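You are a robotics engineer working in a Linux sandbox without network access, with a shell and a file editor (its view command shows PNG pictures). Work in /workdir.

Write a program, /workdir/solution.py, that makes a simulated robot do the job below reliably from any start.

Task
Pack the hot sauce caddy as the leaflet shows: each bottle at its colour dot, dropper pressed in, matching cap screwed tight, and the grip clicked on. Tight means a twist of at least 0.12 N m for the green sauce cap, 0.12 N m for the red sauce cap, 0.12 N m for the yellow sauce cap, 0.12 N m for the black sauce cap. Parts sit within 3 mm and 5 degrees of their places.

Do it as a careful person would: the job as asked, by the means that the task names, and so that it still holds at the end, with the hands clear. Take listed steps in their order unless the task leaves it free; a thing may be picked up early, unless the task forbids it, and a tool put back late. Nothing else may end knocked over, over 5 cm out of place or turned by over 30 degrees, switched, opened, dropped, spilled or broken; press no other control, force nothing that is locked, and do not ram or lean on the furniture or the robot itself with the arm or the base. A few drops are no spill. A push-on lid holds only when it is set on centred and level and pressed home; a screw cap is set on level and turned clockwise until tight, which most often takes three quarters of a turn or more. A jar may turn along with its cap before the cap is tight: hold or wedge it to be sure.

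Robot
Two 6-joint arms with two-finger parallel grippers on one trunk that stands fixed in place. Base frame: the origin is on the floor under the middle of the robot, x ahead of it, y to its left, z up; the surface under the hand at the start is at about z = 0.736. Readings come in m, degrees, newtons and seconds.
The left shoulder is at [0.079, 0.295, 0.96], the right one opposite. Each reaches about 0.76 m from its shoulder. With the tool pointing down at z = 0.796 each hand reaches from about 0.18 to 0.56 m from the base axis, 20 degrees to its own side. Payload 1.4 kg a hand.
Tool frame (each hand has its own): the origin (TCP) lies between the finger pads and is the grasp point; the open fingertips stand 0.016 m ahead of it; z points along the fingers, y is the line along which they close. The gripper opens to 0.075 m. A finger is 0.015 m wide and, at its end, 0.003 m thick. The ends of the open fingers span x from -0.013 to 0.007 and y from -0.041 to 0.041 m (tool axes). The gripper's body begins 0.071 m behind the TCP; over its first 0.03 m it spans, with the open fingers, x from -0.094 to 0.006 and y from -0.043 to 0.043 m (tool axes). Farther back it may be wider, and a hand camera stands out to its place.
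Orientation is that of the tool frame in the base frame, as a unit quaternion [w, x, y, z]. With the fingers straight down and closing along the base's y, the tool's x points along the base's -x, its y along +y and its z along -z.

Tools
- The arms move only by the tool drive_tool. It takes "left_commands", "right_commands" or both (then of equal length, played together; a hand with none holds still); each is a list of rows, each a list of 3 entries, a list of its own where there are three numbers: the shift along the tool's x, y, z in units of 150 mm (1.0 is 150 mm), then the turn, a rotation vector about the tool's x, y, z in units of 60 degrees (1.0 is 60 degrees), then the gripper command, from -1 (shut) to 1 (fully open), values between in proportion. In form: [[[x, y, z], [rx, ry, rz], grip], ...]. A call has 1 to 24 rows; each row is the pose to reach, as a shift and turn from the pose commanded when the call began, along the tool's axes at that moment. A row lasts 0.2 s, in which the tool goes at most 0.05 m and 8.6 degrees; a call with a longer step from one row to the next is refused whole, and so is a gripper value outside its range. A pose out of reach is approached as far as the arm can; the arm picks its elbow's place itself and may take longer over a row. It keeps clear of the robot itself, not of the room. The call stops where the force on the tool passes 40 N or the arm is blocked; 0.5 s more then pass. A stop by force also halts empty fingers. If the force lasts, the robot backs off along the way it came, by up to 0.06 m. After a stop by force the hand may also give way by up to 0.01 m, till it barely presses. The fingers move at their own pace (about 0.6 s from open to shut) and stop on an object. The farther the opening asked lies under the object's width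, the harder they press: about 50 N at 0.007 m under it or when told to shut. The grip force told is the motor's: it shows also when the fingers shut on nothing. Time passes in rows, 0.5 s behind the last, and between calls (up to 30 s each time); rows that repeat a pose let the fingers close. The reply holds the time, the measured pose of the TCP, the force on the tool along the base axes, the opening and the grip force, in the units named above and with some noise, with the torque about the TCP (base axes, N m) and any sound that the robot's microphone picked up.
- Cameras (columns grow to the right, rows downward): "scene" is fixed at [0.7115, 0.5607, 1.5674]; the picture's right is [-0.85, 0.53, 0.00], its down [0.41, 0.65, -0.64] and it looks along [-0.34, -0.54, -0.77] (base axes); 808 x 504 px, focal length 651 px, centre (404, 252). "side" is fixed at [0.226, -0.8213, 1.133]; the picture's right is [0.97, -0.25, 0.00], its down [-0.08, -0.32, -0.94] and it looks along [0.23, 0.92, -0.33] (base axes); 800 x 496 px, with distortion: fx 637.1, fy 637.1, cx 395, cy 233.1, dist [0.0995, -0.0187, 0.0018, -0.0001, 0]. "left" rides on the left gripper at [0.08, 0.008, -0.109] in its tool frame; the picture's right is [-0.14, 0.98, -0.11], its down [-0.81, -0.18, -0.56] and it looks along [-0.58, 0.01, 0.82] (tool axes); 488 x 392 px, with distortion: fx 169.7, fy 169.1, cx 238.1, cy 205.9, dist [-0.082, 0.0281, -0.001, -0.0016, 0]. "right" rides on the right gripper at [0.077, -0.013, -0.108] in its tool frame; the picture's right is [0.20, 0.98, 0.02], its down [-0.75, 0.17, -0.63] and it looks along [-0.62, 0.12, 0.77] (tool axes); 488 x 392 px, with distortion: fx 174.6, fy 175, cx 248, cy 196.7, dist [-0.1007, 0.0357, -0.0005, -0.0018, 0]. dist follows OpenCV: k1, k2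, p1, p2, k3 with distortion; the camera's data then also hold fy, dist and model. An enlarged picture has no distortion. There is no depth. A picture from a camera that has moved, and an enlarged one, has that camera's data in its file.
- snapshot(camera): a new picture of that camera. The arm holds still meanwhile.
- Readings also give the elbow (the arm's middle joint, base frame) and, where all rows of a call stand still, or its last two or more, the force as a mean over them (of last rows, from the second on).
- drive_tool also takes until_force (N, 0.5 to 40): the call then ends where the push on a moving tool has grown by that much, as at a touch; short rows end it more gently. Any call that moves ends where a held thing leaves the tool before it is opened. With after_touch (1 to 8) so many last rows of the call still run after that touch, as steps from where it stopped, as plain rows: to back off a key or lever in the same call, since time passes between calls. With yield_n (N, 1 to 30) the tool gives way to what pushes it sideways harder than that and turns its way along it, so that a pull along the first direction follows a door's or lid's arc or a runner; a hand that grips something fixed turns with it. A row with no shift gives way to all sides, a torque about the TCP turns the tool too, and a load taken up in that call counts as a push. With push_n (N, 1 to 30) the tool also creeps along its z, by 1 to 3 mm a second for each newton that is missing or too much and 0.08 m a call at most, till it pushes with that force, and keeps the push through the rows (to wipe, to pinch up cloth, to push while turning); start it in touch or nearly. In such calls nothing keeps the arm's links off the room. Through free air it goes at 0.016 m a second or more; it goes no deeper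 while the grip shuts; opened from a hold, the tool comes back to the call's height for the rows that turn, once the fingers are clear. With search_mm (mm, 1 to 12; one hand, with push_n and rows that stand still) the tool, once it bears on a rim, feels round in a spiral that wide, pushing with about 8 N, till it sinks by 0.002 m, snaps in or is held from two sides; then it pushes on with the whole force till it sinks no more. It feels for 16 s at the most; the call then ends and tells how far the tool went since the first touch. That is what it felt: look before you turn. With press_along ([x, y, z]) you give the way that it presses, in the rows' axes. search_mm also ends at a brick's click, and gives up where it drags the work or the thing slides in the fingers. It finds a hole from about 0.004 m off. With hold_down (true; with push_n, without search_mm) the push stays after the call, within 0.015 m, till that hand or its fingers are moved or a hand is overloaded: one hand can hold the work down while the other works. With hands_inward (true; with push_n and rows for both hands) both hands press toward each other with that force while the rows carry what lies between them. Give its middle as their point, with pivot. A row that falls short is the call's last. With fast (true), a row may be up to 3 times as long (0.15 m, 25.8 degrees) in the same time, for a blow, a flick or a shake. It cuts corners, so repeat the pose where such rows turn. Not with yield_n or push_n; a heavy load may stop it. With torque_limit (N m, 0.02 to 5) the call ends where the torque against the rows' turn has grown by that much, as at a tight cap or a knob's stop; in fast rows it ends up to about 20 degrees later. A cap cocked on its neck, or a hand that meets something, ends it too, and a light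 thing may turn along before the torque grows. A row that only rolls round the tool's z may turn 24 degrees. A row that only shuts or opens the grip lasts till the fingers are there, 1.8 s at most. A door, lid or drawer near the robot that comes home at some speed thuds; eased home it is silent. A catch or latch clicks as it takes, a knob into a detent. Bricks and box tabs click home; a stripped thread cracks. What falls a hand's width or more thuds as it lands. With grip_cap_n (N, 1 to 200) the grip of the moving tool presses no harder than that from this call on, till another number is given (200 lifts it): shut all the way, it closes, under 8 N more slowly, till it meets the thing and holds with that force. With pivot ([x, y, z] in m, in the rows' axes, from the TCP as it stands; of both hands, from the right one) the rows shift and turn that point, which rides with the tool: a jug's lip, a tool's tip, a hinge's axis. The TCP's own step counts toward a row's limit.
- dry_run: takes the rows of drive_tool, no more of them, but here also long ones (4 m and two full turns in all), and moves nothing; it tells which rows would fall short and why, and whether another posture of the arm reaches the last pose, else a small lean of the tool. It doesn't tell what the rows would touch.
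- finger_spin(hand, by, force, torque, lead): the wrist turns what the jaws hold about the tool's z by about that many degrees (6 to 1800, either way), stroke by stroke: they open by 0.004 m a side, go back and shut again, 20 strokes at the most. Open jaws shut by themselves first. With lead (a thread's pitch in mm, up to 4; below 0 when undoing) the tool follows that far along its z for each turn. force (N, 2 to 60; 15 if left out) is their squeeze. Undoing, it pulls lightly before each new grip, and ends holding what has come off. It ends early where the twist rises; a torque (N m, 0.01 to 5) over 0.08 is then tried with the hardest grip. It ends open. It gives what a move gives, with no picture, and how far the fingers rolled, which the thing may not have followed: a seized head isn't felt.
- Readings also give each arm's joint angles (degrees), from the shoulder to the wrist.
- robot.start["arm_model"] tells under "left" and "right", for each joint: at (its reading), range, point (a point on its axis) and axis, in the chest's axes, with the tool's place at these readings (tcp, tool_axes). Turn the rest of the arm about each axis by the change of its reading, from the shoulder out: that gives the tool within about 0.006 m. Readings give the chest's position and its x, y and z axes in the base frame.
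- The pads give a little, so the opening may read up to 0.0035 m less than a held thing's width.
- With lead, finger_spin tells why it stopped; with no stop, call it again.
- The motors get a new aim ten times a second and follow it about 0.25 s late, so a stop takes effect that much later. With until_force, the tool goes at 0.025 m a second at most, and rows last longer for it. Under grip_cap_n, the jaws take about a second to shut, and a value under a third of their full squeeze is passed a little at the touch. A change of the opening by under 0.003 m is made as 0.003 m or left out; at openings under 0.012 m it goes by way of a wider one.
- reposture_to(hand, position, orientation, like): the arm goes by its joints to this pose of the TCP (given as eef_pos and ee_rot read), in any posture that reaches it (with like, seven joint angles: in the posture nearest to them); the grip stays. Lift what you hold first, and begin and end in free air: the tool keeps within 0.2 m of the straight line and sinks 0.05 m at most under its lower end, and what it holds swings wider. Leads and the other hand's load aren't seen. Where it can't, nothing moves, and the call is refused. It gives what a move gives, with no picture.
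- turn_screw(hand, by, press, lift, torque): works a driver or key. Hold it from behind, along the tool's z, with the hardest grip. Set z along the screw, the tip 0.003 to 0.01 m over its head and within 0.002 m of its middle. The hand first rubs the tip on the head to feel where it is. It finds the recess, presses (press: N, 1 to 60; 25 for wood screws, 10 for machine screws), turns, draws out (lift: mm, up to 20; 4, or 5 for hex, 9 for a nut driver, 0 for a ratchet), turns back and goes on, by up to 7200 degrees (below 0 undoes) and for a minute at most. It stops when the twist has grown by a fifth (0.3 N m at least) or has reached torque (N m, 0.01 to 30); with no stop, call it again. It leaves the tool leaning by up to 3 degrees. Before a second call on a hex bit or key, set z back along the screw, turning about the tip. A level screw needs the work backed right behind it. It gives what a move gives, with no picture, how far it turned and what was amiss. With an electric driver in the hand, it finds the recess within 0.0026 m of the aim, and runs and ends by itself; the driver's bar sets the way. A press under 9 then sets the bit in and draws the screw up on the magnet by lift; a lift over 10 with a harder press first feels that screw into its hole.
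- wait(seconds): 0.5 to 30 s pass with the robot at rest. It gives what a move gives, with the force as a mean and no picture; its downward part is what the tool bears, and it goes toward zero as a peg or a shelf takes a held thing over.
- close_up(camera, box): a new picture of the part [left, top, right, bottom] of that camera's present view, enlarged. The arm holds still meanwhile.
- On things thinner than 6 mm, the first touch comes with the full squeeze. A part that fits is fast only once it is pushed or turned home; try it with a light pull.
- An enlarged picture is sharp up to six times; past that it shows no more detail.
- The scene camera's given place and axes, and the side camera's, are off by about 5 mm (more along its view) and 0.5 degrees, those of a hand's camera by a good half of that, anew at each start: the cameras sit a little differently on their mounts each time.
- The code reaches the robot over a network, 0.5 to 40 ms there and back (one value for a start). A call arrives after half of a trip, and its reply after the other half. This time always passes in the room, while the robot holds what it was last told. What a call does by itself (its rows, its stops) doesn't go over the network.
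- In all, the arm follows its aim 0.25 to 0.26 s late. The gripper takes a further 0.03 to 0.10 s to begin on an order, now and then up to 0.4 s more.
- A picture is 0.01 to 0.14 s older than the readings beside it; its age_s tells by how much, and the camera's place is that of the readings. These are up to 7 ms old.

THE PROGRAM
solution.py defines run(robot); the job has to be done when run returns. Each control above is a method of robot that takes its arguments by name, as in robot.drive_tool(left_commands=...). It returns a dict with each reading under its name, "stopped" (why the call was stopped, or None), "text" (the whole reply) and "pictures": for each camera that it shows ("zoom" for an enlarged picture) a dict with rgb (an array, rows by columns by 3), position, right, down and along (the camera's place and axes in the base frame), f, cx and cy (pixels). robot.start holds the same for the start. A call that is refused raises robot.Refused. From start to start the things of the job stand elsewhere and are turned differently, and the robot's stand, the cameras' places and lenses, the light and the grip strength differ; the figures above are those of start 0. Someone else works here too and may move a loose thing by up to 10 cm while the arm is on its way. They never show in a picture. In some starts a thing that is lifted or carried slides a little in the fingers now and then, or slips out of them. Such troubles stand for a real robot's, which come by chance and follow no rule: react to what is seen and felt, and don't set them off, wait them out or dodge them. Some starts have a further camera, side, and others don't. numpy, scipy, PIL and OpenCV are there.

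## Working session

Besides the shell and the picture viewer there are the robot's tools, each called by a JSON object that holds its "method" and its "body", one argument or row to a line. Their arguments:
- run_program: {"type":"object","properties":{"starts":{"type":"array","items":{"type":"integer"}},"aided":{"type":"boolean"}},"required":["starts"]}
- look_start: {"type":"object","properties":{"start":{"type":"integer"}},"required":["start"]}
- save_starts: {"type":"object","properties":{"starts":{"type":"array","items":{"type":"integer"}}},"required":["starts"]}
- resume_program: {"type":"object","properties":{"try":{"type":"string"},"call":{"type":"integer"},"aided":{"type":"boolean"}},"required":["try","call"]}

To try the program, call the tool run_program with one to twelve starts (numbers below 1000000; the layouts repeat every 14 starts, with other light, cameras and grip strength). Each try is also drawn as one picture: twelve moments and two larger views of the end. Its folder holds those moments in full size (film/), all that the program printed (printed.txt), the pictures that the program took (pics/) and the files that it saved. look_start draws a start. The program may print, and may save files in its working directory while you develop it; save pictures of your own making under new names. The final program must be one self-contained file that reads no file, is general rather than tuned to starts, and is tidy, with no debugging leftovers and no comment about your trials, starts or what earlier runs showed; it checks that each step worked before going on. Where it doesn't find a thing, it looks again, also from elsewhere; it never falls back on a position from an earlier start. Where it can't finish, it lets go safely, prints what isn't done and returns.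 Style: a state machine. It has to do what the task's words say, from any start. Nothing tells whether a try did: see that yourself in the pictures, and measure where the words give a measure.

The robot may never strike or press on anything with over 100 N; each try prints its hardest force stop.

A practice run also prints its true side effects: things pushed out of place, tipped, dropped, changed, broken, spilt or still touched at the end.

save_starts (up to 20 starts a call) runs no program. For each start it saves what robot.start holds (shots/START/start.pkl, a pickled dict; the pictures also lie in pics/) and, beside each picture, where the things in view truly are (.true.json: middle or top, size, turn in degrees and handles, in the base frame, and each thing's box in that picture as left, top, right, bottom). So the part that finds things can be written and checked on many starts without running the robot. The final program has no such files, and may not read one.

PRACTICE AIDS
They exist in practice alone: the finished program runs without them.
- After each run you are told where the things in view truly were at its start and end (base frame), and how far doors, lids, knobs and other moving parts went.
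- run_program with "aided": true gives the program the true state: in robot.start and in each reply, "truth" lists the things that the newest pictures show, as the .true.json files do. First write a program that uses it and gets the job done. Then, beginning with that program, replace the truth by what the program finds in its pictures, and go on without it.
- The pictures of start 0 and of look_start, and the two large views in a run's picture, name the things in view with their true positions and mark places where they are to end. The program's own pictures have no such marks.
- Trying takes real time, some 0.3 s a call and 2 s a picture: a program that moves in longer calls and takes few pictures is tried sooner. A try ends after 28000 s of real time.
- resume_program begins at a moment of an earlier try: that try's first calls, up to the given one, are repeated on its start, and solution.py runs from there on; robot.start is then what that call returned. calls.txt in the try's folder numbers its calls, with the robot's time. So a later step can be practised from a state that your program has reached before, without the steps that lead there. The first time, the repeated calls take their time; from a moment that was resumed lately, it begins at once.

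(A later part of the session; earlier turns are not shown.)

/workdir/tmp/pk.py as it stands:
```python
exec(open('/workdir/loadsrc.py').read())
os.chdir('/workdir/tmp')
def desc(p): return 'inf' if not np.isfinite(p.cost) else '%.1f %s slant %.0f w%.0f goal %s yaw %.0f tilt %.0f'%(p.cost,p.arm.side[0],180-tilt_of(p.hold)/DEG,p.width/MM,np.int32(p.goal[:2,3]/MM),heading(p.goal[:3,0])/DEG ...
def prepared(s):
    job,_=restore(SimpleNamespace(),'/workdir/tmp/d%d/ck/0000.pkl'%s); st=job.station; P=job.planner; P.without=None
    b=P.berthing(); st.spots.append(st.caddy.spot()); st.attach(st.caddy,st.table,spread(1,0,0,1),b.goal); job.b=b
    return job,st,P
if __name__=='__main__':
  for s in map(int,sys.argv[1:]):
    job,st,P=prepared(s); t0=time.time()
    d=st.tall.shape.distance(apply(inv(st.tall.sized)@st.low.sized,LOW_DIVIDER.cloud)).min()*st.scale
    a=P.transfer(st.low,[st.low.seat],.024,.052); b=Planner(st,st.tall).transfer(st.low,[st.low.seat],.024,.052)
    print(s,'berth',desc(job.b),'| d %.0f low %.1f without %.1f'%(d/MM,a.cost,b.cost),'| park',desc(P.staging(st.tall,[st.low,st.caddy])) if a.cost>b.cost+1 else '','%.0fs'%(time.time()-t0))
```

```bash
cd /workdir && cat src/30_kit.py && cat devlib.py
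```

```text
# ---------------------------------------------------------------- the kit (mm at its nominal size)

COLOURS = ("green", "red", "yellow", "black")
CELLS = ((-1, -1), (1, -1), (-1, 1), (1, 1))
FLOOR, RIM, DOT_X, DOT_Y = 7.0, 54.6, 30.5, 27.5
MOUTH, SCREWED_DOWN, HEAD_TOP, BOARD_TOP = 138.0, 124.0, 176.0, 10.0
DOTS = np.vstack([6 * circle(6) + (DOT_X, DOT_Y, FLOOR + 0.3), 4 * circle(3) @ rot(0, np.pi / 2) + (34, 60.3, 35)]) * MM


def mirrored(half):
    return half + [(-x, z) for x, z in half[::-1]]


def caddy_shape():
    x, y, inner_x, inner_y, groove, half_slot = 66, 60, 58.1, 52.1, 3.9, 3.4
    shape = Shape(5).plate(mirrored([(x, 0), (x, RIM)]), 2 * y).solid(corners((-x, x), (-y, y), (0, FLOOR)))
    for u in (-1, 1):
        shape.solid(corners((u * x, u * (inner_x + groove)), (-y, y), (0, RIM)))
        shape.solid(corners((-x, x), (u * y, u * (inner_y + groove)), (0, RIM)))
    wall = [(inner_x + groove, 0), (inner_x + groove, half_slot), (inner_x, half_slot), (inner_x, inner_y),
            (half_slot, inner_y), (half_slot, inner_y + groove), (0, inner_y + groove)]
    for cell in CELLS:
        m = np.array([*cell, 1])
        shape.solid(m * corners((inner_x, x), (half_slot, y), (0, RIM)))
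        shape.solid(m * corners((half_slot, x), (inner_y, y), (0, RIM)))
        for z in (FLOOR, RIM):
            shape.line(*[m * (*p, z) for p in wall])
        for p in wall[2:5]:
            shape.line(m * (*p, FLOOR), m * (*p, RIM))
        shape.ring(11.9, m * (DOT_X, DOT_Y, FLOOR + 0.1))
        shape.ring(8.8, m * (34, y + 0.1, 35), rot(0, np.pi / 2))
    return shape


def low_divider_shape():
    faces = (-2.95, 2.95)
    shape = Shape(3).plate(mirrored([(55.3, 0), (55.3, 45.6), (3.7, 45.6), (3.7, 22)]), 5.9)
    for u in (-1, 1):
        shape.solid(corners((u * 55.3, u * 3.7), faces, (0, 45.6)))
    return shape.solid(corners((-55.3, 55.3), faces, (0, 22)))


def tall_divider_shape():
    faces = (-2.95, 2.95)
    outline = [(3.6, 23.8), (3.6, 0), (61.3, 0), (61.3, 49.7), (24.8, 150), (24.8, HEAD_TOP)]
    shape = Shape(4).plate(mirrored(outline), 5.9)
    for u in (-1, 1):
        shape.solid(corners((u * 61.3, u * 3.6), faces, (0, 49.7)))
    shape.solid([(x, y, z) for x, z in mirrored([(61.3, 23.8)] + outline[3:5]) for y in faces])
    return shape.solid(corners((-24.8, 24.8), faces, (49.7, HEAD_TOP)))


def grip_shape():
    return Shape(3).block(83.6, 21.6, 23.4)


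def bottle_shape():
    shape = Shape(3).lathe([(20.9, 0), (21.4, 5), (21.6, 18)]).lathe([(22.2, 18), (22.2, 58)])
    shape.lathe([(21.7, 58), (21.7, 73), (19.8, 84), (12.6, 104)]).lathe([(12.6, 104), (10.6, 114.3)])
    shape.lathe([(10.5, 118), (10.5, MOUTH)], outlined=False)
    return shape.rings((21.1, 0.9), (22.2, 18), (22.2, 24.3), (22.2, 51.7), (22.2, 58), (10.6, 114.3))


def cap_shape():
    profile = [(13.9, 0), (13.9, 27.8), (12.15, 29.9)]
    return Shape(1.5).lathe(profile).rings(*profile)


def dropper_shape():
    shape = Shape(1.2).lathe([(5.4, 0), (6.9, 2.5), (6.9, 5.8)]).lathe([(10.2, 5.8), (10.2, 8.8)])
    shape.lathe([(6.4, 8.8), (6.4, 16), (4.9, 17.5)])
    return shape.rings((10.2, 5.8), (10.2, 8.8), (6.4, 16), (1.4, 17.5))


def board_shape():
    return Shape(8).block(268, 218, BOARD_TOP)


def parts_board_shape():
    shape = Shape(6).block(268, 208, BOARD_TOP)
    for x in (24, 40, 92, 108):
        shape.block(7.6, 86, 15.5, (x, BOARD_TOP))
    for y in (-75, -25, 25, 75):
        for radius in (7.2, 11):
            shape.ring(radius, (-101, y, BOARD_TOP + 8))
        shape.solid(np.vstack([10.8 * circle(12) + (-101, y, BOARD_TOP + z) for z in (0, 8)]))
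    return shape


def leaflet_shape():
    sheet = [(0, -208, 0), (0, 208, 0), (152, 208, 264), (152, -208, 264)]
    return Shape(12, scaled=False).line(*sheet, sheet[0]).solid(np.vstack([sheet, np.add(sheet, (8, 0, 0))]))


# ---------------------------------------------------------------- the robot (mm; the hand in the tool's axes)

def trunk_shape():
    return Shape(50, scaled=False).solid(corners((-100, 168), (-470, 470), (700, 878)))


def finger_shape(u):
    """One finger, from its inner face outward."""
    m = np.array([1, u, 1])
    tip, middle = corners((7, -6), (0, 3), (16,)), corners((7.5, -33), (0, 7), (-12,))
    root = corners((9, -62), (0, 20), (-40,))
    shape = Shape(2, scaled=False).solid(m * np.vstack([tip, middle])).solid(m * np.vstack([middle, root]))
    return shape.solid(m * corners((9, -93), (0, 26), (-39, -68)))


def fingers_outline(gap):
    """The edges of the fingers that their own camera sees against the room."""
    shape = Shape(2, scaled=False).solid(corners((8, -94), (-45, 45), (-62, -90)))
    for edge in ([(7.1, 2, 11.2), (7.6, 6.35, -14.9), (9.5, 18.9, -47.7)],
                 [(4, 0.2, 15.6), (-6.05, -0.2, 14.15), (-29.1, 0.4, -12.3)]):
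        for u in (-1, 1):
            shape.line(*[(x, u * (y + gap / 2), z) for x, y, z in edge])
    return shape


def palm_shape():
    shape = Shape(3, scaled=False).solid(corners((7, -94), (-44, 44), (-64, -89)))
    shape.solid(np.vstack([30 * circle(12) + (-44, 0, z) for z in (-85, -215)]))
    return shape.solid(corners((-65, -90), (-16, 16), (-85, -116)))


def wrist_shape():
    """The motors behind the hand, which don't roll with it; about the axis of the roll."""
    shape = Shape(3, scaled=False).solid(corners((-32, 32), (-34, 34), (-205, -275)))
    return shape.solid(np.vstack([33 * circle(12)[:, ::-1] + (x, 0, z) for x in (-25, -88) for z in (-177, -187)]))


def camera_shape(mount):
    """The hand camera on its stalk."""
    box = corners((-13, 13), (-13, 13), (-4, -28)) @ mount[:3, :3].T + mount[:3, 3] / MM
    section = corners((0,), (-8, 8), (-8, 8))
    stalk = np.vstack([section + box.mean(0), section + (-40, 0, box.mean(0)[2])])
    return Shape(3, scaled=False).solid(box).solid(stalk)


# ---------------------------------------------------------------- how each kind of part rests and is held

DOWN = np.diag([-1.0, 1.0, -1.0])
PAD = np.array([0.5, 0, 10]) * MM
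FINGERTIP = np.array([(7.1, 0, 11.2), (4, 0, 15.6), (0, 0, 16), (-6, 0, 14.2)])
SLANTS = np.array([-30, -20, -10, 0, 10, 20, 30, 38, 45, 52]) * DEG


class Grasp:
    """The fingertips' place on a part (mm), the tool's slant about the closing axis, and the width held."""

    def __init__(self, point, slant, width, turn=0.0, cost=0.0):
        self.point, self.slant, self.width = np.array(point) * MM, slant, width * MM
        self.R, self.cost = rot(2, turn) @ DOWN @ rot(1, -slant), cost

    def tool(self, scale):
        return pose(self.R, self.point * scale - self.R @ PAD)


def from_above(x, y, lowest, width, turn=0.0, cost=0.0, slants=SLANTS):
    """Grasps whose fingertips reach down to a given height on the part."""
    return [Grasp((x, y, lowest + ((FINGERTIP - PAD / MM) @ [np.sin(s), 0, np.cos(s)]).max()), s, width, turn,
                  cost + 1.2 * (s - 0.15) ** 2) for s in slants]


def from_aside(z, width, depth, turn=0.0, cost=2.0):
    """Grasps across a part's axis, for one that doesn't stand upright."""
    return [Grasp(rot(2, turn) @ [depth * np.sin(s), 0, z], s, width, turn, cost)
            for s in np.arange(-180, 180, 10) * DEG]


def lying(tilt, axis=1):
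    return rot(axis, tilt * DEG)


class Kind:
    """A shape with its symmetric turns about z, and the ways it can be held and can rest.

    It is searched for in steps of its grain; its core is some points inside it that show its tint.
    """

    def __init__(self, name, shape, turns, grain, tint, core, weight=0.0, grasps=(), rests=()):
        self.name, self.shape, self.weight, self.grasps = name, shape, weight, grasps
        self.grain, self.tint, self.core = grain * MM, tint, corners(*core) * MM
        self.round, self.turns = turns > 2, pose(rot(2, np.arange(turns) * 2 * np.pi / turns))
        self.cloud, self.height = shape.cloud(max(12 * MM, shape.radius / 9)), shape.vertices[:, 2].max()
        self.rests, self.small, self.rise = [np.eye(3), *rests], shape.radius < 0.03, 0.015 if self.round else 0.024

    def resting(self, R, scale, middle):
        """The pose, turned by R, that has a middle point over the origin and the lowest point level with it."""
        p = -R @ middle
        p[2] = -(self.shape.vertices @ R[2]).min()
        return pose(R, p * scale)


CADDY = Kind("caddy", caddy_shape(), 2, 8, "dark wood", ((-45, 0, 45), (-40, 0, 40), (25,)), 2.6,
             [g for x in (-40, -20, 20, 40) for g in from_above(x, 56, 24, 7.9, 0, abs(x) / 100)
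              + from_above(x, -56, 24, 7.9, 0, abs(x) / 100)
              + from_above(62, x * 0.85, 24, 7.9, np.pi / 2, abs(x) / 100)
              + from_above(-62, x * 0.85, 24, 7.9, np.pi / 2, abs(x) / 100)])
LOW_DIVIDER = Kind("low divider", low_divider_shape(), 2, 4.5, "pale wood", ((-40, -20, 20, 40), (0,), (33,)), 0.2,
                   [g for x, z in ((17, 23), (32, 25), (47, 28)) for u in (-1, 1)
                    for g in from_above(u * x, 0, z, 5.9, 0, (x - 17) / 60, np.r_[-38 * DEG, SLANTS, 58 * DEG])],
                   [lying(90, 0)])
TALL_DIVIDER = Kind("tall divider", tall_divider_shape(), 2, 5.5, "pale wood", ((-15, 15), (0,), (60, 150)), 0.7,
                    from_above(0, 0, 140, 5.9) + from_above(0, 0, 152, 49.6, np.pi / 2, 0.6)
                    + from_aside(163, 49.6, -4, np.pi / 2), [lying(90, 0)])
GRIP = Kind("grip", grip_shape(), 2, 5, "dark wood", ((-33, -11, 11, 33), (-5, 5), (14,)), 0.3,
            from_above(0, 0, 5, 21.6) + from_aside(12, 21.6, 0), [lying(90, 0)])
BOTTLE = Kind("bottle", bottle_shape(), 24, 5.5, None, ((-7, 7), (-7, 7), (78, 98)), 2.2,
              from_above(0, 0, 118, 22.4, slants=np.r_[SLANTS, 60 * DEG, 68 * DEG]) + from_aside(66, 42.7, 6),
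              [lying(91)])
SHOULDER_GRASPS = [Grasp((-2, 0, 109), -s * DEG, 28.5) for s in (84, 80, 75, 68, 60, 52)]
CAPPED_GRASPS = from_above(0, 0, SCREWED_DOWN + 12, 27.8)
CAP_GRASPS = from_above(0, 0, 15, 27.8, slants=np.array([0, 7, 14, 21, 28, 36, 44]) * DEG)
CAP = Kind("cap", cap_shape(), 24, 3.5, None, ((-7, 7), (-7, 7), (8, 23)), 0.05,
           from_above(0, 0, 12, 27.8) + from_aside(17, 27.8, 1), [lying(90), lying(180)])
DROPPER = Kind("dropper", dropper_shape(), 24, 2.5, "white", ((-4, 4), (-4, 4), (8, 14)), 0.02,
               from_above(0, 0, 10.2, 12.8) + from_aside(7.3, 20.4, -1), [lying(50), lying(122), lying(180)])
BOARD = Kind("board", board_shape(), 2, 10, "pale wood", ((-110, 0, 110), (-85, 85), (9,)))
PARTS_BOARD = Kind("parts board", parts_board_shape(), 1, 10, "pale wood", ((-120, 0, 120), (-90, 90), (9,)))
LEAFLET = Kind("leaflet", leaflet_shape(), 1, 16, "white", ((0,), (-200, -100, 0, 100, 200), (0,)))
LEAFLET.core = np.vstack([LEAFLET.core + share * np.array([0.152, 0, 0.264]) for share in (0.05, 0.35, 0.85)])
GROUNDED = (CADDY, BOARD, PARTS_BOARD, LEAFLET)


# The height (mm) and turn (degrees) of a seat on its base, how deep the part enters it (mm), how closely it
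# is lined up for that (mm), how hard the fingers that hold it may press (N), and whether it clicks home.
Fitting = namedtuple("Fitting", "height turn depth play force clicks")
FITTINGS = {LOW_DIVIDER: Fitting(FLOOR, 90, RIM - FLOOR, 0.45, 8, False),
            TALL_DIVIDER: Fitting(FLOOR, 0, RIM - FLOOR, 0.45, 8, False),
            BOTTLE: Fitting(FLOOR, 0, RIM - FLOOR, 0.8, 0, False),
            DROPPER: Fitting(MOUTH - 5.8, 0, 5.8, 0.5, 18, True),
            CAP: Fitting(130, 0, 11, 0.5, 4, False),
            GRIP: Fitting(HEAD_TOP - 11.5, 0, 11.5, 0.4, 33, True)}


class Part(Body):
    """A thing on the table, in a hand or fitted to its base."""

    def __init__(self, kind, frame, colour=None, base=None):
        super().__init__(kind.shape, frame)
        self.kind, self.colour, self.base, self.misses = kind, colour, base, 0
        self.place = np.array([0, 0, self.fitting.height if self.fitting else 0.0])
        self.found = self.entered = self.fitted = self.clicked = self.tight = False

    def __str__(self):
        return f"{self.colour} {self.kind.name}" if self.colour else self.kind.name

    @property
    def fitting(self):
        return FITTINGS.get(self.kind)

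    @property
    def known(self):
        return self.found and (not self.entered or self.base.known)

    def rides_on(self, parts):
        """Whether the part is one of some parts, or sits on one of them."""
        return self in parts or (self.entered and self.base.rides_on(parts))

    @property
    def seat(self):
        """The pose that the part is to have on its base."""
        return self.base.pose @ pose(rot(2, self.fitting.turn * DEG), self.place * MM * self.scale)

    @property
    def releases(self):
        """The heights over its seat at which the part may be let go; the low divider slides home by itself."""
        return np.array([0, 0.012, 0.022] if self.kind is LOW_DIVIDER and not self.entered else [0]) * self.scale

    @property
    def depth(self):
        return self.fitting.depth * MM * self.scale

    @property
    def play(self):
        """How far the part may shift unseen where it rests."""
        if not self.entered:
            return spread(1.5, 0.05, 0.03, 1) if self.kind in GROUNDED else spread(2, 0.3, 0.2, 2)
        return {BOTTLE: spread(1.5, 0.1, 0.1, 0), TALL_DIVIDER: spread(0.3, 0.1, 0.6, 0.2)}.get(
            self.kind, spread(0.1, 0.1, 0.1, 0.1))

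    def spot(self):
        """The place under the part's middle on which it rests."""
        points = apply(self.sized, self.kind.cloud)
        return np.r_[points[:, :2].mean(0), points[:, 2].min()]

    def misfit(self):
        """How far the part is from its seat: sideways, upward and in tilt."""
        T = inv(self.seat) @ self.pose
        return SimpleNamespace(aside=norm(T[:2, 3]), above=T[2, 3], tilt=tilt_of(T))

    def in_seat(self):
        """Whether the part has at least begun to enter its seat."""
        misfit = self.misfit()
        return misfit.aside < 8 * MM and -0.012 < misfit.above < self.depth and misfit.tilt < 12 * DEG
# dev helpers executed after the sources
import sys,time,pickle,traceback
np.set_printoptions(precision=1,suppress=True,linewidth=200,floatmode='fixed')
DEV=SimpleNamespace(log=None,n=0,calls=0,truth=[],pics=True)
def debug(*a):
    if DEV.log is None: DEV.log=open('log.txt','w')
    print('[%d]'%DEV.calls,*a,file=DEV.log,flush=True)
def debug_fit(st,body,first,traces):
    e=st.estimator; x=e.x; out=[]; sur=e.surprise if traces else 0
    for t0 in first:
        view=t0.view; DEV.n+=1; cam=([k for k,c in st.cameras.items() if c.frame is view.frame] or['?'])[0]
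        rel=lambda:apply(inv(view.frame.world()),[body.centre])[0]; e.x=e.kept; a=rel(); e.x=x; d=norm(rel()-a)
        ok=[t for t in traces if t.view is view]; f=ok[0] if ok else Trace(view,body,st.blockers())
        if not ok:
            f.merit=0
            if len(f.ids): f.search(4); f.equations(1.3)
        out.append('#%d %s %s%.2f/%.1f d%.1f'%(DEV.n,cam[:2],'' if ok else '!',f.merit,t0.share,d/MM))
        if not DEV.pics: continue
        im=view.rgb.copy()
        for t,c in((t0,(255,0,255)),(f,(0,255,255))):
            for p in t.pixels: cv2.circle(im,tuple((p*16).astype(int)),8 if t is t0 else 14,c,-1,cv2.LINE_AA,4)
        lo=np.maximum(t0.pixels.min(0)-60,0).astype(int); hi=(t0.pixels.max(0)+60).astype(int); im=im[lo[1]:hi[1],lo[0]:hi[0]].copy()
        cv2.putText(im,'%d %.2f'%(DEV.n,f.merit),(3,14),0,.5,(255,255,0),1)
        os.makedirs('fits',exist_ok=True); cv2.imwrite('fits/%04d.jpg'%DEV.n,im[...,::-1],[1,90])
    debug('  fit',body if isinstance(body,Part) else 'other','x2 %.0f'%sur,' '.join(out))
class Spy:
    def __init__(s,robot): s.r=robot; s.start=robot.start; s.Refused=robot.Refused
    def __getattr__(s,n):
        def f(**k):
            r=getattr(s.r,n)(**k); DEV.calls+=1; DEV.last=r; DEV.time=r.get('time',getattr(DEV,'time',0))
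            if r.get('truth'):
                new={t['name'] for t in r['truth']}; DEV.truth=r['truth']+[t for t in DEV.truth if t['name'] not in new]
            if r.get('stopped'): debug('STOPPED',r['stopped'])
            for l in r['text'].split('\n'):
                if n not in('close_up','snapshot') and not l.startswith(('time','left_e','right_e','left_f','right_f','left_g','right_g','left_j','right_j','left_m','right_m','chest','truth')): debug('TEXT',l[:300])
            return r
        return f
def true_pose(t,kind,scale):
    R=rot(2,t['yaw']*DEG)@rot(1,t['tilt']*DEG)
    return pose(R,t['centre']-R@(kind.shape.centre*scale))
def seed(st,truth,noise=3):
    scale=[t for t in truth if t['name']=='tall divider'][0]['size'][2]/.176; dr=iter(st.droppers)
    for t in truth:
        n=t['name']; w=n.split()
        p={'sauce caddy':st.caddy,'low divider':st.low,'tall divider':st.tall,'caddy grip':st.grip}.get(n) or (next(dr) if n=='dropper insert' else st.bottles[w[0]] if w[-1]=='bottle' else st.caps[w[0]] if w[-1]=='cap' else None)
        if p: st.attach(p,st.table,spread(noise,noise if p is not st.caddy else 0,.2,noise),true_pose(t,p.kind,scale)); p.found=True
        if p is st.caddy: st.table.T[2,3]=t['foot_top_z'][0]; p.frame.T[2,3]=0
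    return scale
def show(p): T=p.pose; return '%s %s yaw %.1f tilt %.1f'%(p,p.centre/MM,heading(T[:3,0])/DEG,tilt_of(T)/DEG)
def versus(st,p):
    c=[t for t in DEV.truth if t['name'].split()[-1] in (p.kind.name.split()[-1],'insert' if p.kind is DROPPER else '')]
    if not c: return show(p)
    t=min(c,key=lambda t:norm(t['centre']-p.centre)); return show(p)+' | true %s yaw %s tilt %s'%(np.array(t['centre'])/MM,t['yaw'],t['tilt'])
def offline(s):
    import dev_util
    st=Station(SimpleNamespace(start=dev_util.load(s))); DEV.truth=dev_util.truth(s); st.estimator.size=seed(st,DEV.truth); return st
def debug_move(a,start,path,sense,shy,free):
    with open('moves.pkl','ab') as f: pickle.dump(dict(call=DEV.calls,side=a.side,start=start,path=np.array(path),sense=sense,shy=shy,free=free,q=a.q,aim=a.aim,push=a.push,extra=a.extra,lead=a.lead(a.q,sense),held=str(a.held),force=a.force,torque=a.torque,who=sys._getframe(2).f_code.co_name),f)
def offset(part):
    E=inv(part.seat)@part.pose; return '%s t%s'%(E[:3,3]/MM,E[:2,2]/DEG)+('' if part.kind.round else ' y%.1f'%((heading(E[:3,0])/DEG+90)%180-90))
def _names(robot):
    d={n:v for n,v in globals().items() if isinstance(v,(type,Kind)) and n!='SimpleNamespace'}; d.update({n+'.shape':v.shape for n,v in list(d.items()) if isinstance(v,Kind)}); d['robot']=robot; return d
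def checkpoint(job,state):
    ids={id(v):n for n,v in _names(job.robot).items()}; os.makedirs('ck',exist_ok=True)
    with open('ck/%04d.pkl'%DEV.calls,'wb') as f:
        p=pickle.Pickler(f); p.persistent_id=lambda o:ids.get(id(o)); p.dump((job,state.name,DEV.calls,DEV.truth))
    _libc.malloc_trim(0); import resource
    if DEV.calls!=getattr(DEV,'ck',-1) or state.name in('DONE','GIVE_UP'): debug('STATE',state.name,'t %.0f cpu %.0f mb %d'%(getattr(DEV,'time',0),time.process_time(),resource.getrusage(0).ru_maxrss//1000))
    DEV.ck=DEV.calls
def restore(robot,file):
    names=_names(robot); u=pickle.Unpickler(open(glob.glob(file)[0],'rb')); u.persistent_load=names.get
    job,state,DEV.calls,DEV.truth=u.load(); upgrade(job); return job,State[state]
def dev_run(robot,hook=None):
    robot=Spy(robot)
    try:
        if robot.start.get('time',1)>0:
            job,state=restore(robot,open('/workdir/resume.txt').read().strip()); job.station.call('wait',seconds=.5)
        else: job,state=Job(robot),State.SURVEY
        if hook: hook(job)
        job.run(state)
    except Exception: debug(traceback.format_exc()); print(traceback.format_exc()[-150:])
def resume(robot,file,make=lambda r:Station(r)):
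    file=glob.glob('/workdir/runs/'+file+'.pkl')[0]; d=pickle.load(open(file,'rb')); now=robot.start
    robot.start=d.get('start') or pickle.load(open('/workdir/shots/%s/start.pkl'%file.split('start')[1].split('/')[0],'rb'))
    made=make(robot); st=getattr(made,'station',made); e=st.estimator; m=e.members; e.P=np.pad(d['P'],(0,len(e.x)-len(d['P']))); e.size=d['size']
    for f,s in zip(m[:m.index(st.table)+1],d['members']):
        if isinstance(f,Frame): f.parent=None if s['parent'] is None else m[s['parent']]; f.T=s['T']
        else: f.__dict__.update(s); f.held=None if s['held'] is None else st.parts[s['held']]
    for a in st.arms: a.read(now)
    DEV.more=d['more']; return made
def assembled(st,x,y,yaw,capz=124):
    s=st.scale*MM; c=st.caddy.frame; z=np.zeros(6); c.place(st.table,pose(rot(2,yaw*DEG),(x,y,0)),z)
    st.low.frame.place(c,pose(rot(2,np.pi/2),(0,0,FLOOR*s)),z); st.tall.frame.place(c,pose(p=(0,0,FLOOR*s)),z)
    for col,cell,d in zip(COLOURS,CELLS,st.droppers):
        b=st.bottles[col].frame; b.place(c,pose(p=np.array([*cell,1])*(DOT_X,DOT_Y,FLOOR)*s),z); d.frame.place(b,pose(p=132.5*s*UP),z); st.caps[col].frame.place(b,pose(p=capz*s*UP),z)
def replay(s,k=0,st=None,make=lambda r:Station(r)):
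    d=sorted(glob.glob('/workdir/runs/*_start%d/survey0.pkl'%s))[-1].rsplit('/',1)[0]; S=pickle.load(open(d+'/survey%d.pkl'%k,'rb')); cache={}; made=None
    if st is None: made=resume(SimpleNamespace(start=S['last']),d.split('/')[-1]+'/aside%d'%k,make); st=getattr(made,'station',made)
    else:
        for a in st.arms: a.read(S['last'])
    def close_up(camera,box):
        c=st.cameras[camera]; zoom=c.size[0]/(box[2]-box[0]); f=c.f*zoom; hi=bool(f>1.15*S['panos'][camera,False]['f'] and (camera,True) in S['panos']); p=S['panos'][camera,hi]; DEV.calls+=1
        if (camera,hi) not in cache: cache[camera,hi]=cv2.imread(d+'/pano%d_%s_%d.jpg'%(k,camera,hi))[...,::-1].copy()
        m=((np.array(box[:2])+box[2:])/2-c.centre)/c.f; u=m
        for _ in range(9): r2=min(u@u,3); u=m/(1+c.bulge[0]*r2+c.bulge[1]*r2**2)
        cen=c.size/2-u*f; g=f/p['f']; sh=cen-.5-g*(np.array([p['cx'],p['cy']])-.5)
        if abs(g-1)<.03: g=1.; f=p['f']; sh=np.round(cen-np.array([p['cx'],p['cy']])); cen=sh+[p['cx'],p['cy']]
        return {'pictures':{'zoom':dict(rgb=cv2.warpAffine(cache[camera,hi],np.column_stack([g*np.eye(2),sh]),c.size.tolist()),f=f,cx=cen[0],cy=cen[1])}}
    for n,c in st.cameras.items(): c.panorama=lambda pts,n=n,c=c:View(dict(S['panos'][n,False],rgb=cv2.imread(d+'/pano%d_%s_0.jpg'%(k,n))[...,::-1]),c.frame)
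    st.robot.close_up=close_up; DEV.truth=S['truth']; return made or st

import ctypes,fcntl
_libc=ctypes.CDLL('libc.so.6')
_survey=Job.survey
def _locked(job):
    f=None
    while not f and any(not p.found and p.kind.grasps for p in job.station.parts):
        for k in range(3):
            g=open('/tmp/slot%d'%k,'w')
            try: fcntl.flock(g,fcntl.LOCK_EX|fcntl.LOCK_NB); f=g; break
            except OSError: g.close()
        else: import select; select.select([],[],[],2)
    try: return _survey(job)
    finally: _libc.malloc_trim(0); f and f.close()
Job.survey=_locked
def fake_read(arm,q,gap=.06):
    T=arm.forward(q); s=arm.side
    arm.read({s+'_joint angles':np.insert(q/DEG,2,0),s+'_ee_rot':np.roll(Rotation.from_matrix(T[:3,:3]).as_quat(),1),s+'_eef_pos':T[:3,3],'chest position':np.array([0,0,.96]),s+'_finger_gap':gap,s+'_ft_torque':[0,0,0],s+'_force':[0,0,0]})
def picture_of(run,call):
    import json
    d='/workdir/runs/'+run; calls=[l.split() for l in open(d+'/calls.txt')]; k=[int(c[0]) for c in calls if c[-1]=='close_up'].index(call)
    f=sorted(glob.glob(d+'/pics/*zoom*.png'),key=lambda f:int(f.split('/')[-1].split('_')[0]))[k]
    p=json.load(open(f[:-4]+'.json')); p['rgb']=cv2.imread(f)[...,::-1].copy(); return p
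def upgrade(job):
    st=job.station
    if not hasattr(st,'trunk'):
        st.trunk=Body(trunk_shape(),Frame(st.estimator)); st.mishaps=[]
    job.planner.without=None
    for p in st.parts: p.__dict__.setdefault('misses',0)
```

```bash
cd /workdir && cat src/00_base.py src/10_shape.py && cat ed.py && ls runs | tail -30 && cat tmp/sc2.py
```

```text
"""Packs the hot sauce caddy: dividers, bottles, droppers, caps and the grip."""
import itertools
import os
from collections import Counter, namedtuple
from enum import Enum, auto
from functools import cache, cached_property
from types import SimpleNamespace

os.environ.setdefault("OPENBLAS_NUM_THREADS", "1")

import cv2
import numpy as np
from scipy.spatial import ConvexHull
from scipy.spatial.transform import Rotation

cv2.setNumThreads(1)

MM = 1e-3
DEG = np.pi / 180
UP = np.array([0.0, 0.0, 1.0])
inv = np.linalg.inv


# ---------------------------------------------------------------- geometry

def norm(v):
    return np.linalg.norm(v, axis=-1)


def unit(v):
    v = np.asarray(v, float)
    return v / np.maximum(norm(v), 1e-12)[..., None]


def wrap(angle):
    return (angle + np.pi) % (2 * np.pi) - np.pi


def heading(v):
    return np.arctan2(v[..., 1], v[..., 0])


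def rot(axis, angle):
    """Rotation matrices about the x (0), y (1) or z (2) axis."""
    angle = np.asarray(angle, float)
    R = np.zeros(angle.shape + (3, 3))
    i, j = (axis + 1) % 3, (axis + 2) % 3
    R[..., axis, axis] = 1
    R[..., i, i] = R[..., j, j] = np.cos(angle)
    R[..., j, i] = np.sin(angle)
    R[..., i, j] = -np.sin(angle)
    return R


def to_matrix(rotvec):
    return Rotation.from_rotvec(rotvec).as_matrix()


def to_rotvec(R):
    return Rotation.from_matrix(R).as_rotvec()


def swing(a, b):
    """The smallest rotation that takes direction a to direction b."""
    axis = np.cross(a, b)
    angle = np.arctan2(norm(axis), np.dot(a, b))
    if norm(axis) < 1e-9:
        axis = np.cross(a, [0.6, 0.8, 0.0])
    return to_matrix(unit(axis) * angle)


def pose(R=np.eye(3), p=(0, 0, 0)):
    R, p = np.asarray(R, float), np.asarray(p, float)
    T = np.zeros(np.broadcast_shapes(R.shape[:-2], p.shape[:-1]) + (4, 4))
    T[..., :3, :3], T[..., :3, 3], T[..., 3, 3] = R, p, 1
    return T


def shifted(T, by):
    return pose(T[..., :3, :3], T[..., :3, 3] + by)


def apply(T, points):
    """Points (n, 3) moved by one pose or by each of several."""
    return np.asarray(points) @ np.swapaxes(T[..., :3, :3], -1, -2) + T[..., None, :3, 3]


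def tilt_of(T):
    return np.arccos(np.clip(T[..., 2, 2], -1, 1))


def cross_matrix(v):
    return np.array([[0, -v[2], v[1]], [v[2], 0, -v[0]], [-v[1], v[0], 0]])


def circle(count):
    a = np.arange(count) * 2 * np.pi / count
    return np.stack([np.cos(a), np.sin(a), 0 * a], -1)


def corners(x, y, z):
    return np.array(list(itertools.product(x, y, z)), float)


# ---------------------------------------------------------------- shapes

class Shape:
    """The edges and convex solids of one kind of thing. Built in mm, kept in m."""

    def __init__(self, step, scaled=True):
        self.step, self.scaled = step, scaled
        self.points, self.tangents = np.zeros((0, 3)), np.zeros((0, 3))
        self.flanks = np.zeros((0, 3))
        self.vertices, self.planes, self.starts = np.zeros((0, 3)), np.zeros((0, 4)), []
        self.triangles = []

    def _edge(self, points, tangents):
        self.points = np.vstack([self.points, points * MM])
        self.tangents = np.vstack([self.tangents, np.broadcast_to(unit(tangents), points.shape)])

    def _along(self, a, b):
        a, b = np.array(a, float), np.array(b, float)
        count = max(1, int(norm(b - a) / self.step + 0.63))
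        return a + (b - a) * (np.arange(count)[:, None] + 0.5) / count

    def line(self, *path):
        for a, b in zip(path, path[1:]):
            self._edge(self._along(a, b), np.subtract(b, a))
        return self

    def ring(self, radius, centre, R=np.eye(3)):
        spokes = circle(max(8, int(2 * np.pi * radius / self.step)))
        self._edge(centre + radius * spokes @ R.T, np.cross(UP, spokes) @ R.T)
        return self

    def solid(self, vertices):
        hull = ConvexHull(np.array(vertices, float) * MM)
        self.starts.append(len(self.planes))
        self.planes = np.vstack([self.planes, np.unique(hull.equations.round(7), axis=0)])
        self.vertices = np.vstack([self.vertices, hull.points[hull.vertices]])
        self.triangles += list(hull.points[hull.simplices])
        self.centre = (self.vertices.min(0) + self.vertices.max(0)) / 2
        self.radius = norm(self.vertices - self.centre).max()
        return self

    def plate(self, outline, thickness):
        """Edges of an outline in the x-z plane that is extruded along y."""
        for y in (-thickness / 2, thickness / 2):
            self.line(*[(x, y, z) for x, z in outline + outline[:1]])
        for x, z in outline:
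            self.line((x, -thickness / 2, z), (x, thickness / 2, z))
        return self

    def block(self, length, width, height, foot=(0, 0)):
        (left, right), (bottom, top) = foot[0] + np.array([-0.5, 0.5]) * length, (foot[1], foot[1] + height)
        self.plate([(left, bottom), (right, bottom), (right, top), (left, top)], width)
        return self.solid(corners((left, right), (-width / 2, width / 2), (bottom, top)))

    def lathe(self, profile, outlined=True):
        """A convex body turned about z from (radius, height) pairs."""
        for a, b in zip(profile, profile[1:] if outlined else ()):
            samples = self._along(a, b) * MM
            slope = np.full(len(samples), (b[0] - a[0]) / (b[1] - a[1]))
            self.flanks = np.vstack([self.flanks, np.column_stack([samples, slope])])
        return self.solid(np.vstack([r * circle(16) + z * UP for r, z in profile]))

    def rings(self, *rings):
        for r, z in rings:
            self.ring(r, z * UP)
        return self

    def edges(self, eye):
        """Points and tangents on the creases and on the outline that is seen from eye."""
        if not len(self.flanks):
            return self.points, self.tangents
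        r, z, slope = np.tile(self.flanks, (2, 1)).T
        cosine = (r + slope * (eye[2] - z)) / max(np.hypot(eye[0], eye[1]), 1e-6)
        angle = heading(eye) + np.arccos(np.clip(cosine, -1, 1)) * np.repeat([-1, 1], len(self.flanks))
        r = np.where(np.abs(cosine) < 0.97, r, 0)
        spokes = np.stack([np.cos(angle), np.sin(angle), 0 * angle], -1)
        return (np.vstack([self.points, spokes * r[:, None] + z[:, None] * UP]),
                np.vstack([self.tangents, unit(spokes * slope[:, None] + UP)]))

    @cache
    def sketch(self, azimuth, elevation, count=48):
        """A few points and tangents on the edges that show from a direction, given in tens of degrees."""
        eye = self.centre + 0.6 * (rot(2, azimuth * 10 * DEG) @ rot(1, -elevation * 10 * DEG))[:, 0]
        points, tangents = self.edges(eye)
        length = np.cumsum(~self.hides(points, eye, -0.12 * MM) * norm(np.cross(tangents, unit(eye - points))))
        chosen = np.searchsorted(length, (np.arange(count) + 0.5) / count * length[-1])
        return np.array([points[chosen], tangents[chosen]])

    def hides(self, points, eye, grow):
        """Whether a solid, grown by a margin, lies between each point and the eye."""
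        a = points @ self.planes[:, :3].T + self.planes[:, 3] - grow
        b = self.planes[:, :3] @ eye + self.planes[:, 3] - grow
        fall = a - b
        fall[np.abs(fall) < 1e-12] = 1e-12
        t = a / fall
        enter = np.maximum.reduceat(np.where(fall > 0, t, 0), self.starts, axis=1)
        leave = np.minimum.reduceat(np.where(fall < 0, t, 1), self.starts, axis=1)
        return (np.maximum(enter, 0) < np.minimum(leave, 1)).any(1)

    def distance(self, points):
        """A lower bound of each point's distance from the solids, negative inside."""
        a = points @ self.planes[:, :3].T + self.planes[:, 3]
        return np.maximum.reduceat(a, self.starts, axis=1).min(1)

    def cloud(self, spacing):
        """Points spread over the surface."""
        points = [self.vertices]
        for triangle in self.triangles:
            n = int(norm(triangle - np.roll(triangle, 1, 0)).max() / spacing * 1.5) + 1
            shares = [(i, j, n - i - j) for i in range(n + 1) for j in range(n + 1 - i)]
            points.append(np.array(shares) / n @ triangle)
        points = np.vstack(points)
        return points[np.unique(np.round(points / spacing), axis=0, return_index=True)[1]]
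import glob
def sub(name,a,b,count=1):
    p=glob.glob(f'/workdir/src/*{name}*.py')[0] if '.' not in name else '/workdir/'+name
    s=open(p).read(); assert a in s,(name,a[:60]); open(p,'w').write(s.replace(a,b) if count==0 else s.replace(a,b,count))
def between(name,a,b,new):
    p=glob.glob(f'/workdir/src/*{name}*.py')[0] if '.' not in name else '/workdir/'+name
    s=open(p).read(); i=s.index(a); j=s.index(b,i+1) if b else len(s); open(p,'w').write(s[:i]+new+s[j:])
029_start8
029_start9
030_start0
030_start11
030_start2
030_start3
031_start0
032_start0
032_start1
032_start10
032_start12
032_start3
032_start4
032_start5
032_start7
032_start9
033_start10
034_start3
035_start0
035_start1
035_start10
035_start11
035_start13
035_start3
035_start4
035_start5
035_start6
035_start9
036_start9
037_start9
import sys; A=sys.argv[1:]; sys.argv=sys.argv[:1]
exec(open('/workdir/tmp/pk.py').read())
f=sorted(glob.glob('/workdir/runs/032_start9/ck/*'))[-2]
job,state=restore(SimpleNamespace(),f); st=job.station; P=job.planner
def build(x,y,yaw,scale):
    st.estimator.size=scale; z=np.zeros(6)
    st.caddy.frame.place(st.table,pose(rot(2,yaw*DEG),(x,y,0)),z)
    for b,c in zip(st.bottles,CELLS): b.place[:2]=np.multiply(c,(DOT_X,DOT_Y))
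    for c in st.caps: c.place[2]=SCREWED_DOWN
    for p in [st.low,st.tall,*st.bottles,*st.droppers,*st.caps]: st.attach(p,p.base.frame,z,p.seat); p.found=p.entered=p.fitted=True
    for p in st.boards+[st.grip]: p.found=False
if __name__=='__main__' and not A:
  G=[Grasp((d*np.sign(s),0,109),s*DEG,28.5) for d in(2,) for s in (-92,-84,-76,-68,-60,-52,68,76,84,90,96)]+[Grasp((d*np.sign(s),0,72),s*DEG,43) for d in(2,) for s in (-84,-76,-68,-60)]
  for x,y,yaw,scale in ((.389,.054,0,1.057),(.39,0,0,1),(.39,0,0,.93),(.43,0,0,1.05),(.39,0,20,1.05),(.35,0,0,1.05)):
    build(x,y,yaw,scale); print(x,y,yaw,scale)
    for cap,cell in zip(st.caps,CELLS):
        out=[]
        for g in G:
            SHOULDER_GRASPS[:]=[g]; p=P.screwing(cap); out.append('%s%2d'%(p.turner.side[0],5*len(p.stroke)-5) if p else ' - ')
        print('  ',cell,*out,flush=True)
```

```bash
cd /workdir && cat L; grep -E "TROUBLE|judge|LOST|STOPPED" runs/035_start5/log.txt | cut -c1-170
```

```text
#!/bin/bash
# L run from to [width] [-f]
awk -v a=$2 -v b=$3 '{n=substr($1,2)+0} n>=a&&n<=b' /workdir/runs/$1/log.txt | { [ "$5" = -f ] && grep -v "settle\|route" || grep -v "  fit\|settle\|route\|candidate"; } | sed 's/  */ /g;s/\[ /[/g' | cut -c1-${4:-150}
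[205] TROUBLE DIVIDERS the low divider is stuck on its way in
[359] judge low divider True [ 0.6 -0.3 -0.4] t[-0.0 -0.1] y-0.0
[435] judge tall divider True [-0.3  0.6 -0.5] t[ 0.1 -0.2] y0.1
[506] judge black bottle True [-0.4 -0.9 -0.5] t[ 0.2 -0.0]
[577] judge red bottle True [0.1 1.2 0.1] t[0.2 0.1]
[641] judge green bottle True [-0.5 -0.4 -0.5] t[-0.1  0.5]
[708] judge yellow bottle True [ 0.5 -0.1 -0.1] t[ 0.1 -0.2]
[763] judge dropper True [-0.9  0.7 -1.2] t[1.4 0.7]
[772] STOPPED stopped in row 14 (right hand): the held thing left the tool; the commanded pose is now the measured one
[772] TROUBLE DROPPERS the right arm was stopped: stopped in row 14 (right hand): the held thing left the tool; the commanded pose is now the measured one
[779] LOST dropper
[905] judge dropper False [-0.1  0.2  1.3] t[0.0 0.6]
[948] judge dropper True [ 0.1 -0.3  0.3] t[ 0.0 -0.0]
[1009] judge dropper True [-0.0 -0.1  0.2] t[0.2 0.9]
[1061] TROUBLE DROPPERS the dropper isn't where it was
[1136] judge dropper True [-0.1  0.4  0.4] t[0.2 0.1]
[1223] judge black cap True [ 0.0  0.2 -1.3] t[ 0.2 -0.1]
[1389] judge black bottle False [-4.1 -2.7 -0.9] t[-0.0 -0.2]
[1446] judge black bottle False [ 0.6 -2.8 -0.6] t[ 0.0 -0.2]
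[1506] judge black bottle True [-1.4 -1.7 -0.6] t[-0.0 -0.1]
[1520] TROUBLE CAPS the hand doesn't get to the red cap
[1642] judge red cap True [ 0.0 -0.0 -1.5] t[0.1 0.2]
[1782] judge red bottle False [-2.2 -3.3 -0.7] t[0.4 0.8]
[1836] judge red bottle False [-0.5 -2.5 -0.3] t[0.0 0.0]
[1888] judge red bottle False [ 0.9 -2.8 -0.4] t[0.1 0.0]
[1937] judge red bottle False [ 0.9 -2.8 -0.4] t[0.1 0.0]
[1989] judge red bottle True [-0.4 -2.1 -0.4] t[ 0.1 -0.0]
[2068] judge yellow cap True [ 0.2 -0.1 -1.5] t[ 0.1 -0.2]
[2084] TROUBLE TIGHTEN the hand doesn't get to the yellow bottle
[2244] judge yellow bottle True [-1.8  0.8 -1.3] t[-1.3  0.1]
[2324] judge green cap True [-0.2 -0.0 -1.5] t[-0.2  0.2]
[2473] judge green bottle False [-2.8 -2.1 -1.3] t[0.2 0.5]
[2536] judge green bottle False [-1.4 -1.9 -1.1] t[-0.2  0.2]
[2596] judge green bottle False [-0.7 -2.6 -1.0] t[-0.2  0.2]
[2652] judge green bottle True [-1.7 -1.1 -0.9] t[-0.2  0.2]
[2722] judge grip True [ 0.4 -0.7  0.1] t[-0.0  0.9] y0.0
[2732] judge tall divider True [-0.5  0.3 -0.3] t[ 0.0 -0.0] y0.0
[2736] judge grip True [ 0.0 -0.0  0.0] t[-0.0  0.0] y0.0
[2744] judge green bottle True [-1.9 -1.0 -0.5] t[-0.1  0.2]
[2748] judge red bottle False [-0.3 -2.3 -0.1] t[0.1 0.0]
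[2754] judge yellow bottle False [-1.9  2.4 -0.1] t[-0.0  0.0]
[2760] judge black bottle True [-1.6 -1.4 -0.4] t[ 0.0 -0.1]
[2817] judge yellow bottle False [ 0.7 -2.3 -1.0] t[0.0 0.0]
[2873] judge yellow bottle False [ 4.4 -3.3 -0.8] t[-0.3  0.2]
[2928] judge yellow bottle False [ 3.9 -3.2 -0.7] t[-0.2  0.1]
[2982] judge yellow bottle False [ 6.1 -3.5 -0.7] t[-0.3  0.2]
[3142] judge yellow bottle False [ 6.3 -2.8 -0.5] t[-0.2 -0.1]
[3196] judge yellow bottle False [ 3.6 -3.2 -0.5] t[-0.2 -0.0]
[3196] TROUBLE BOTTLES the yellow bottle has been tried too often
```

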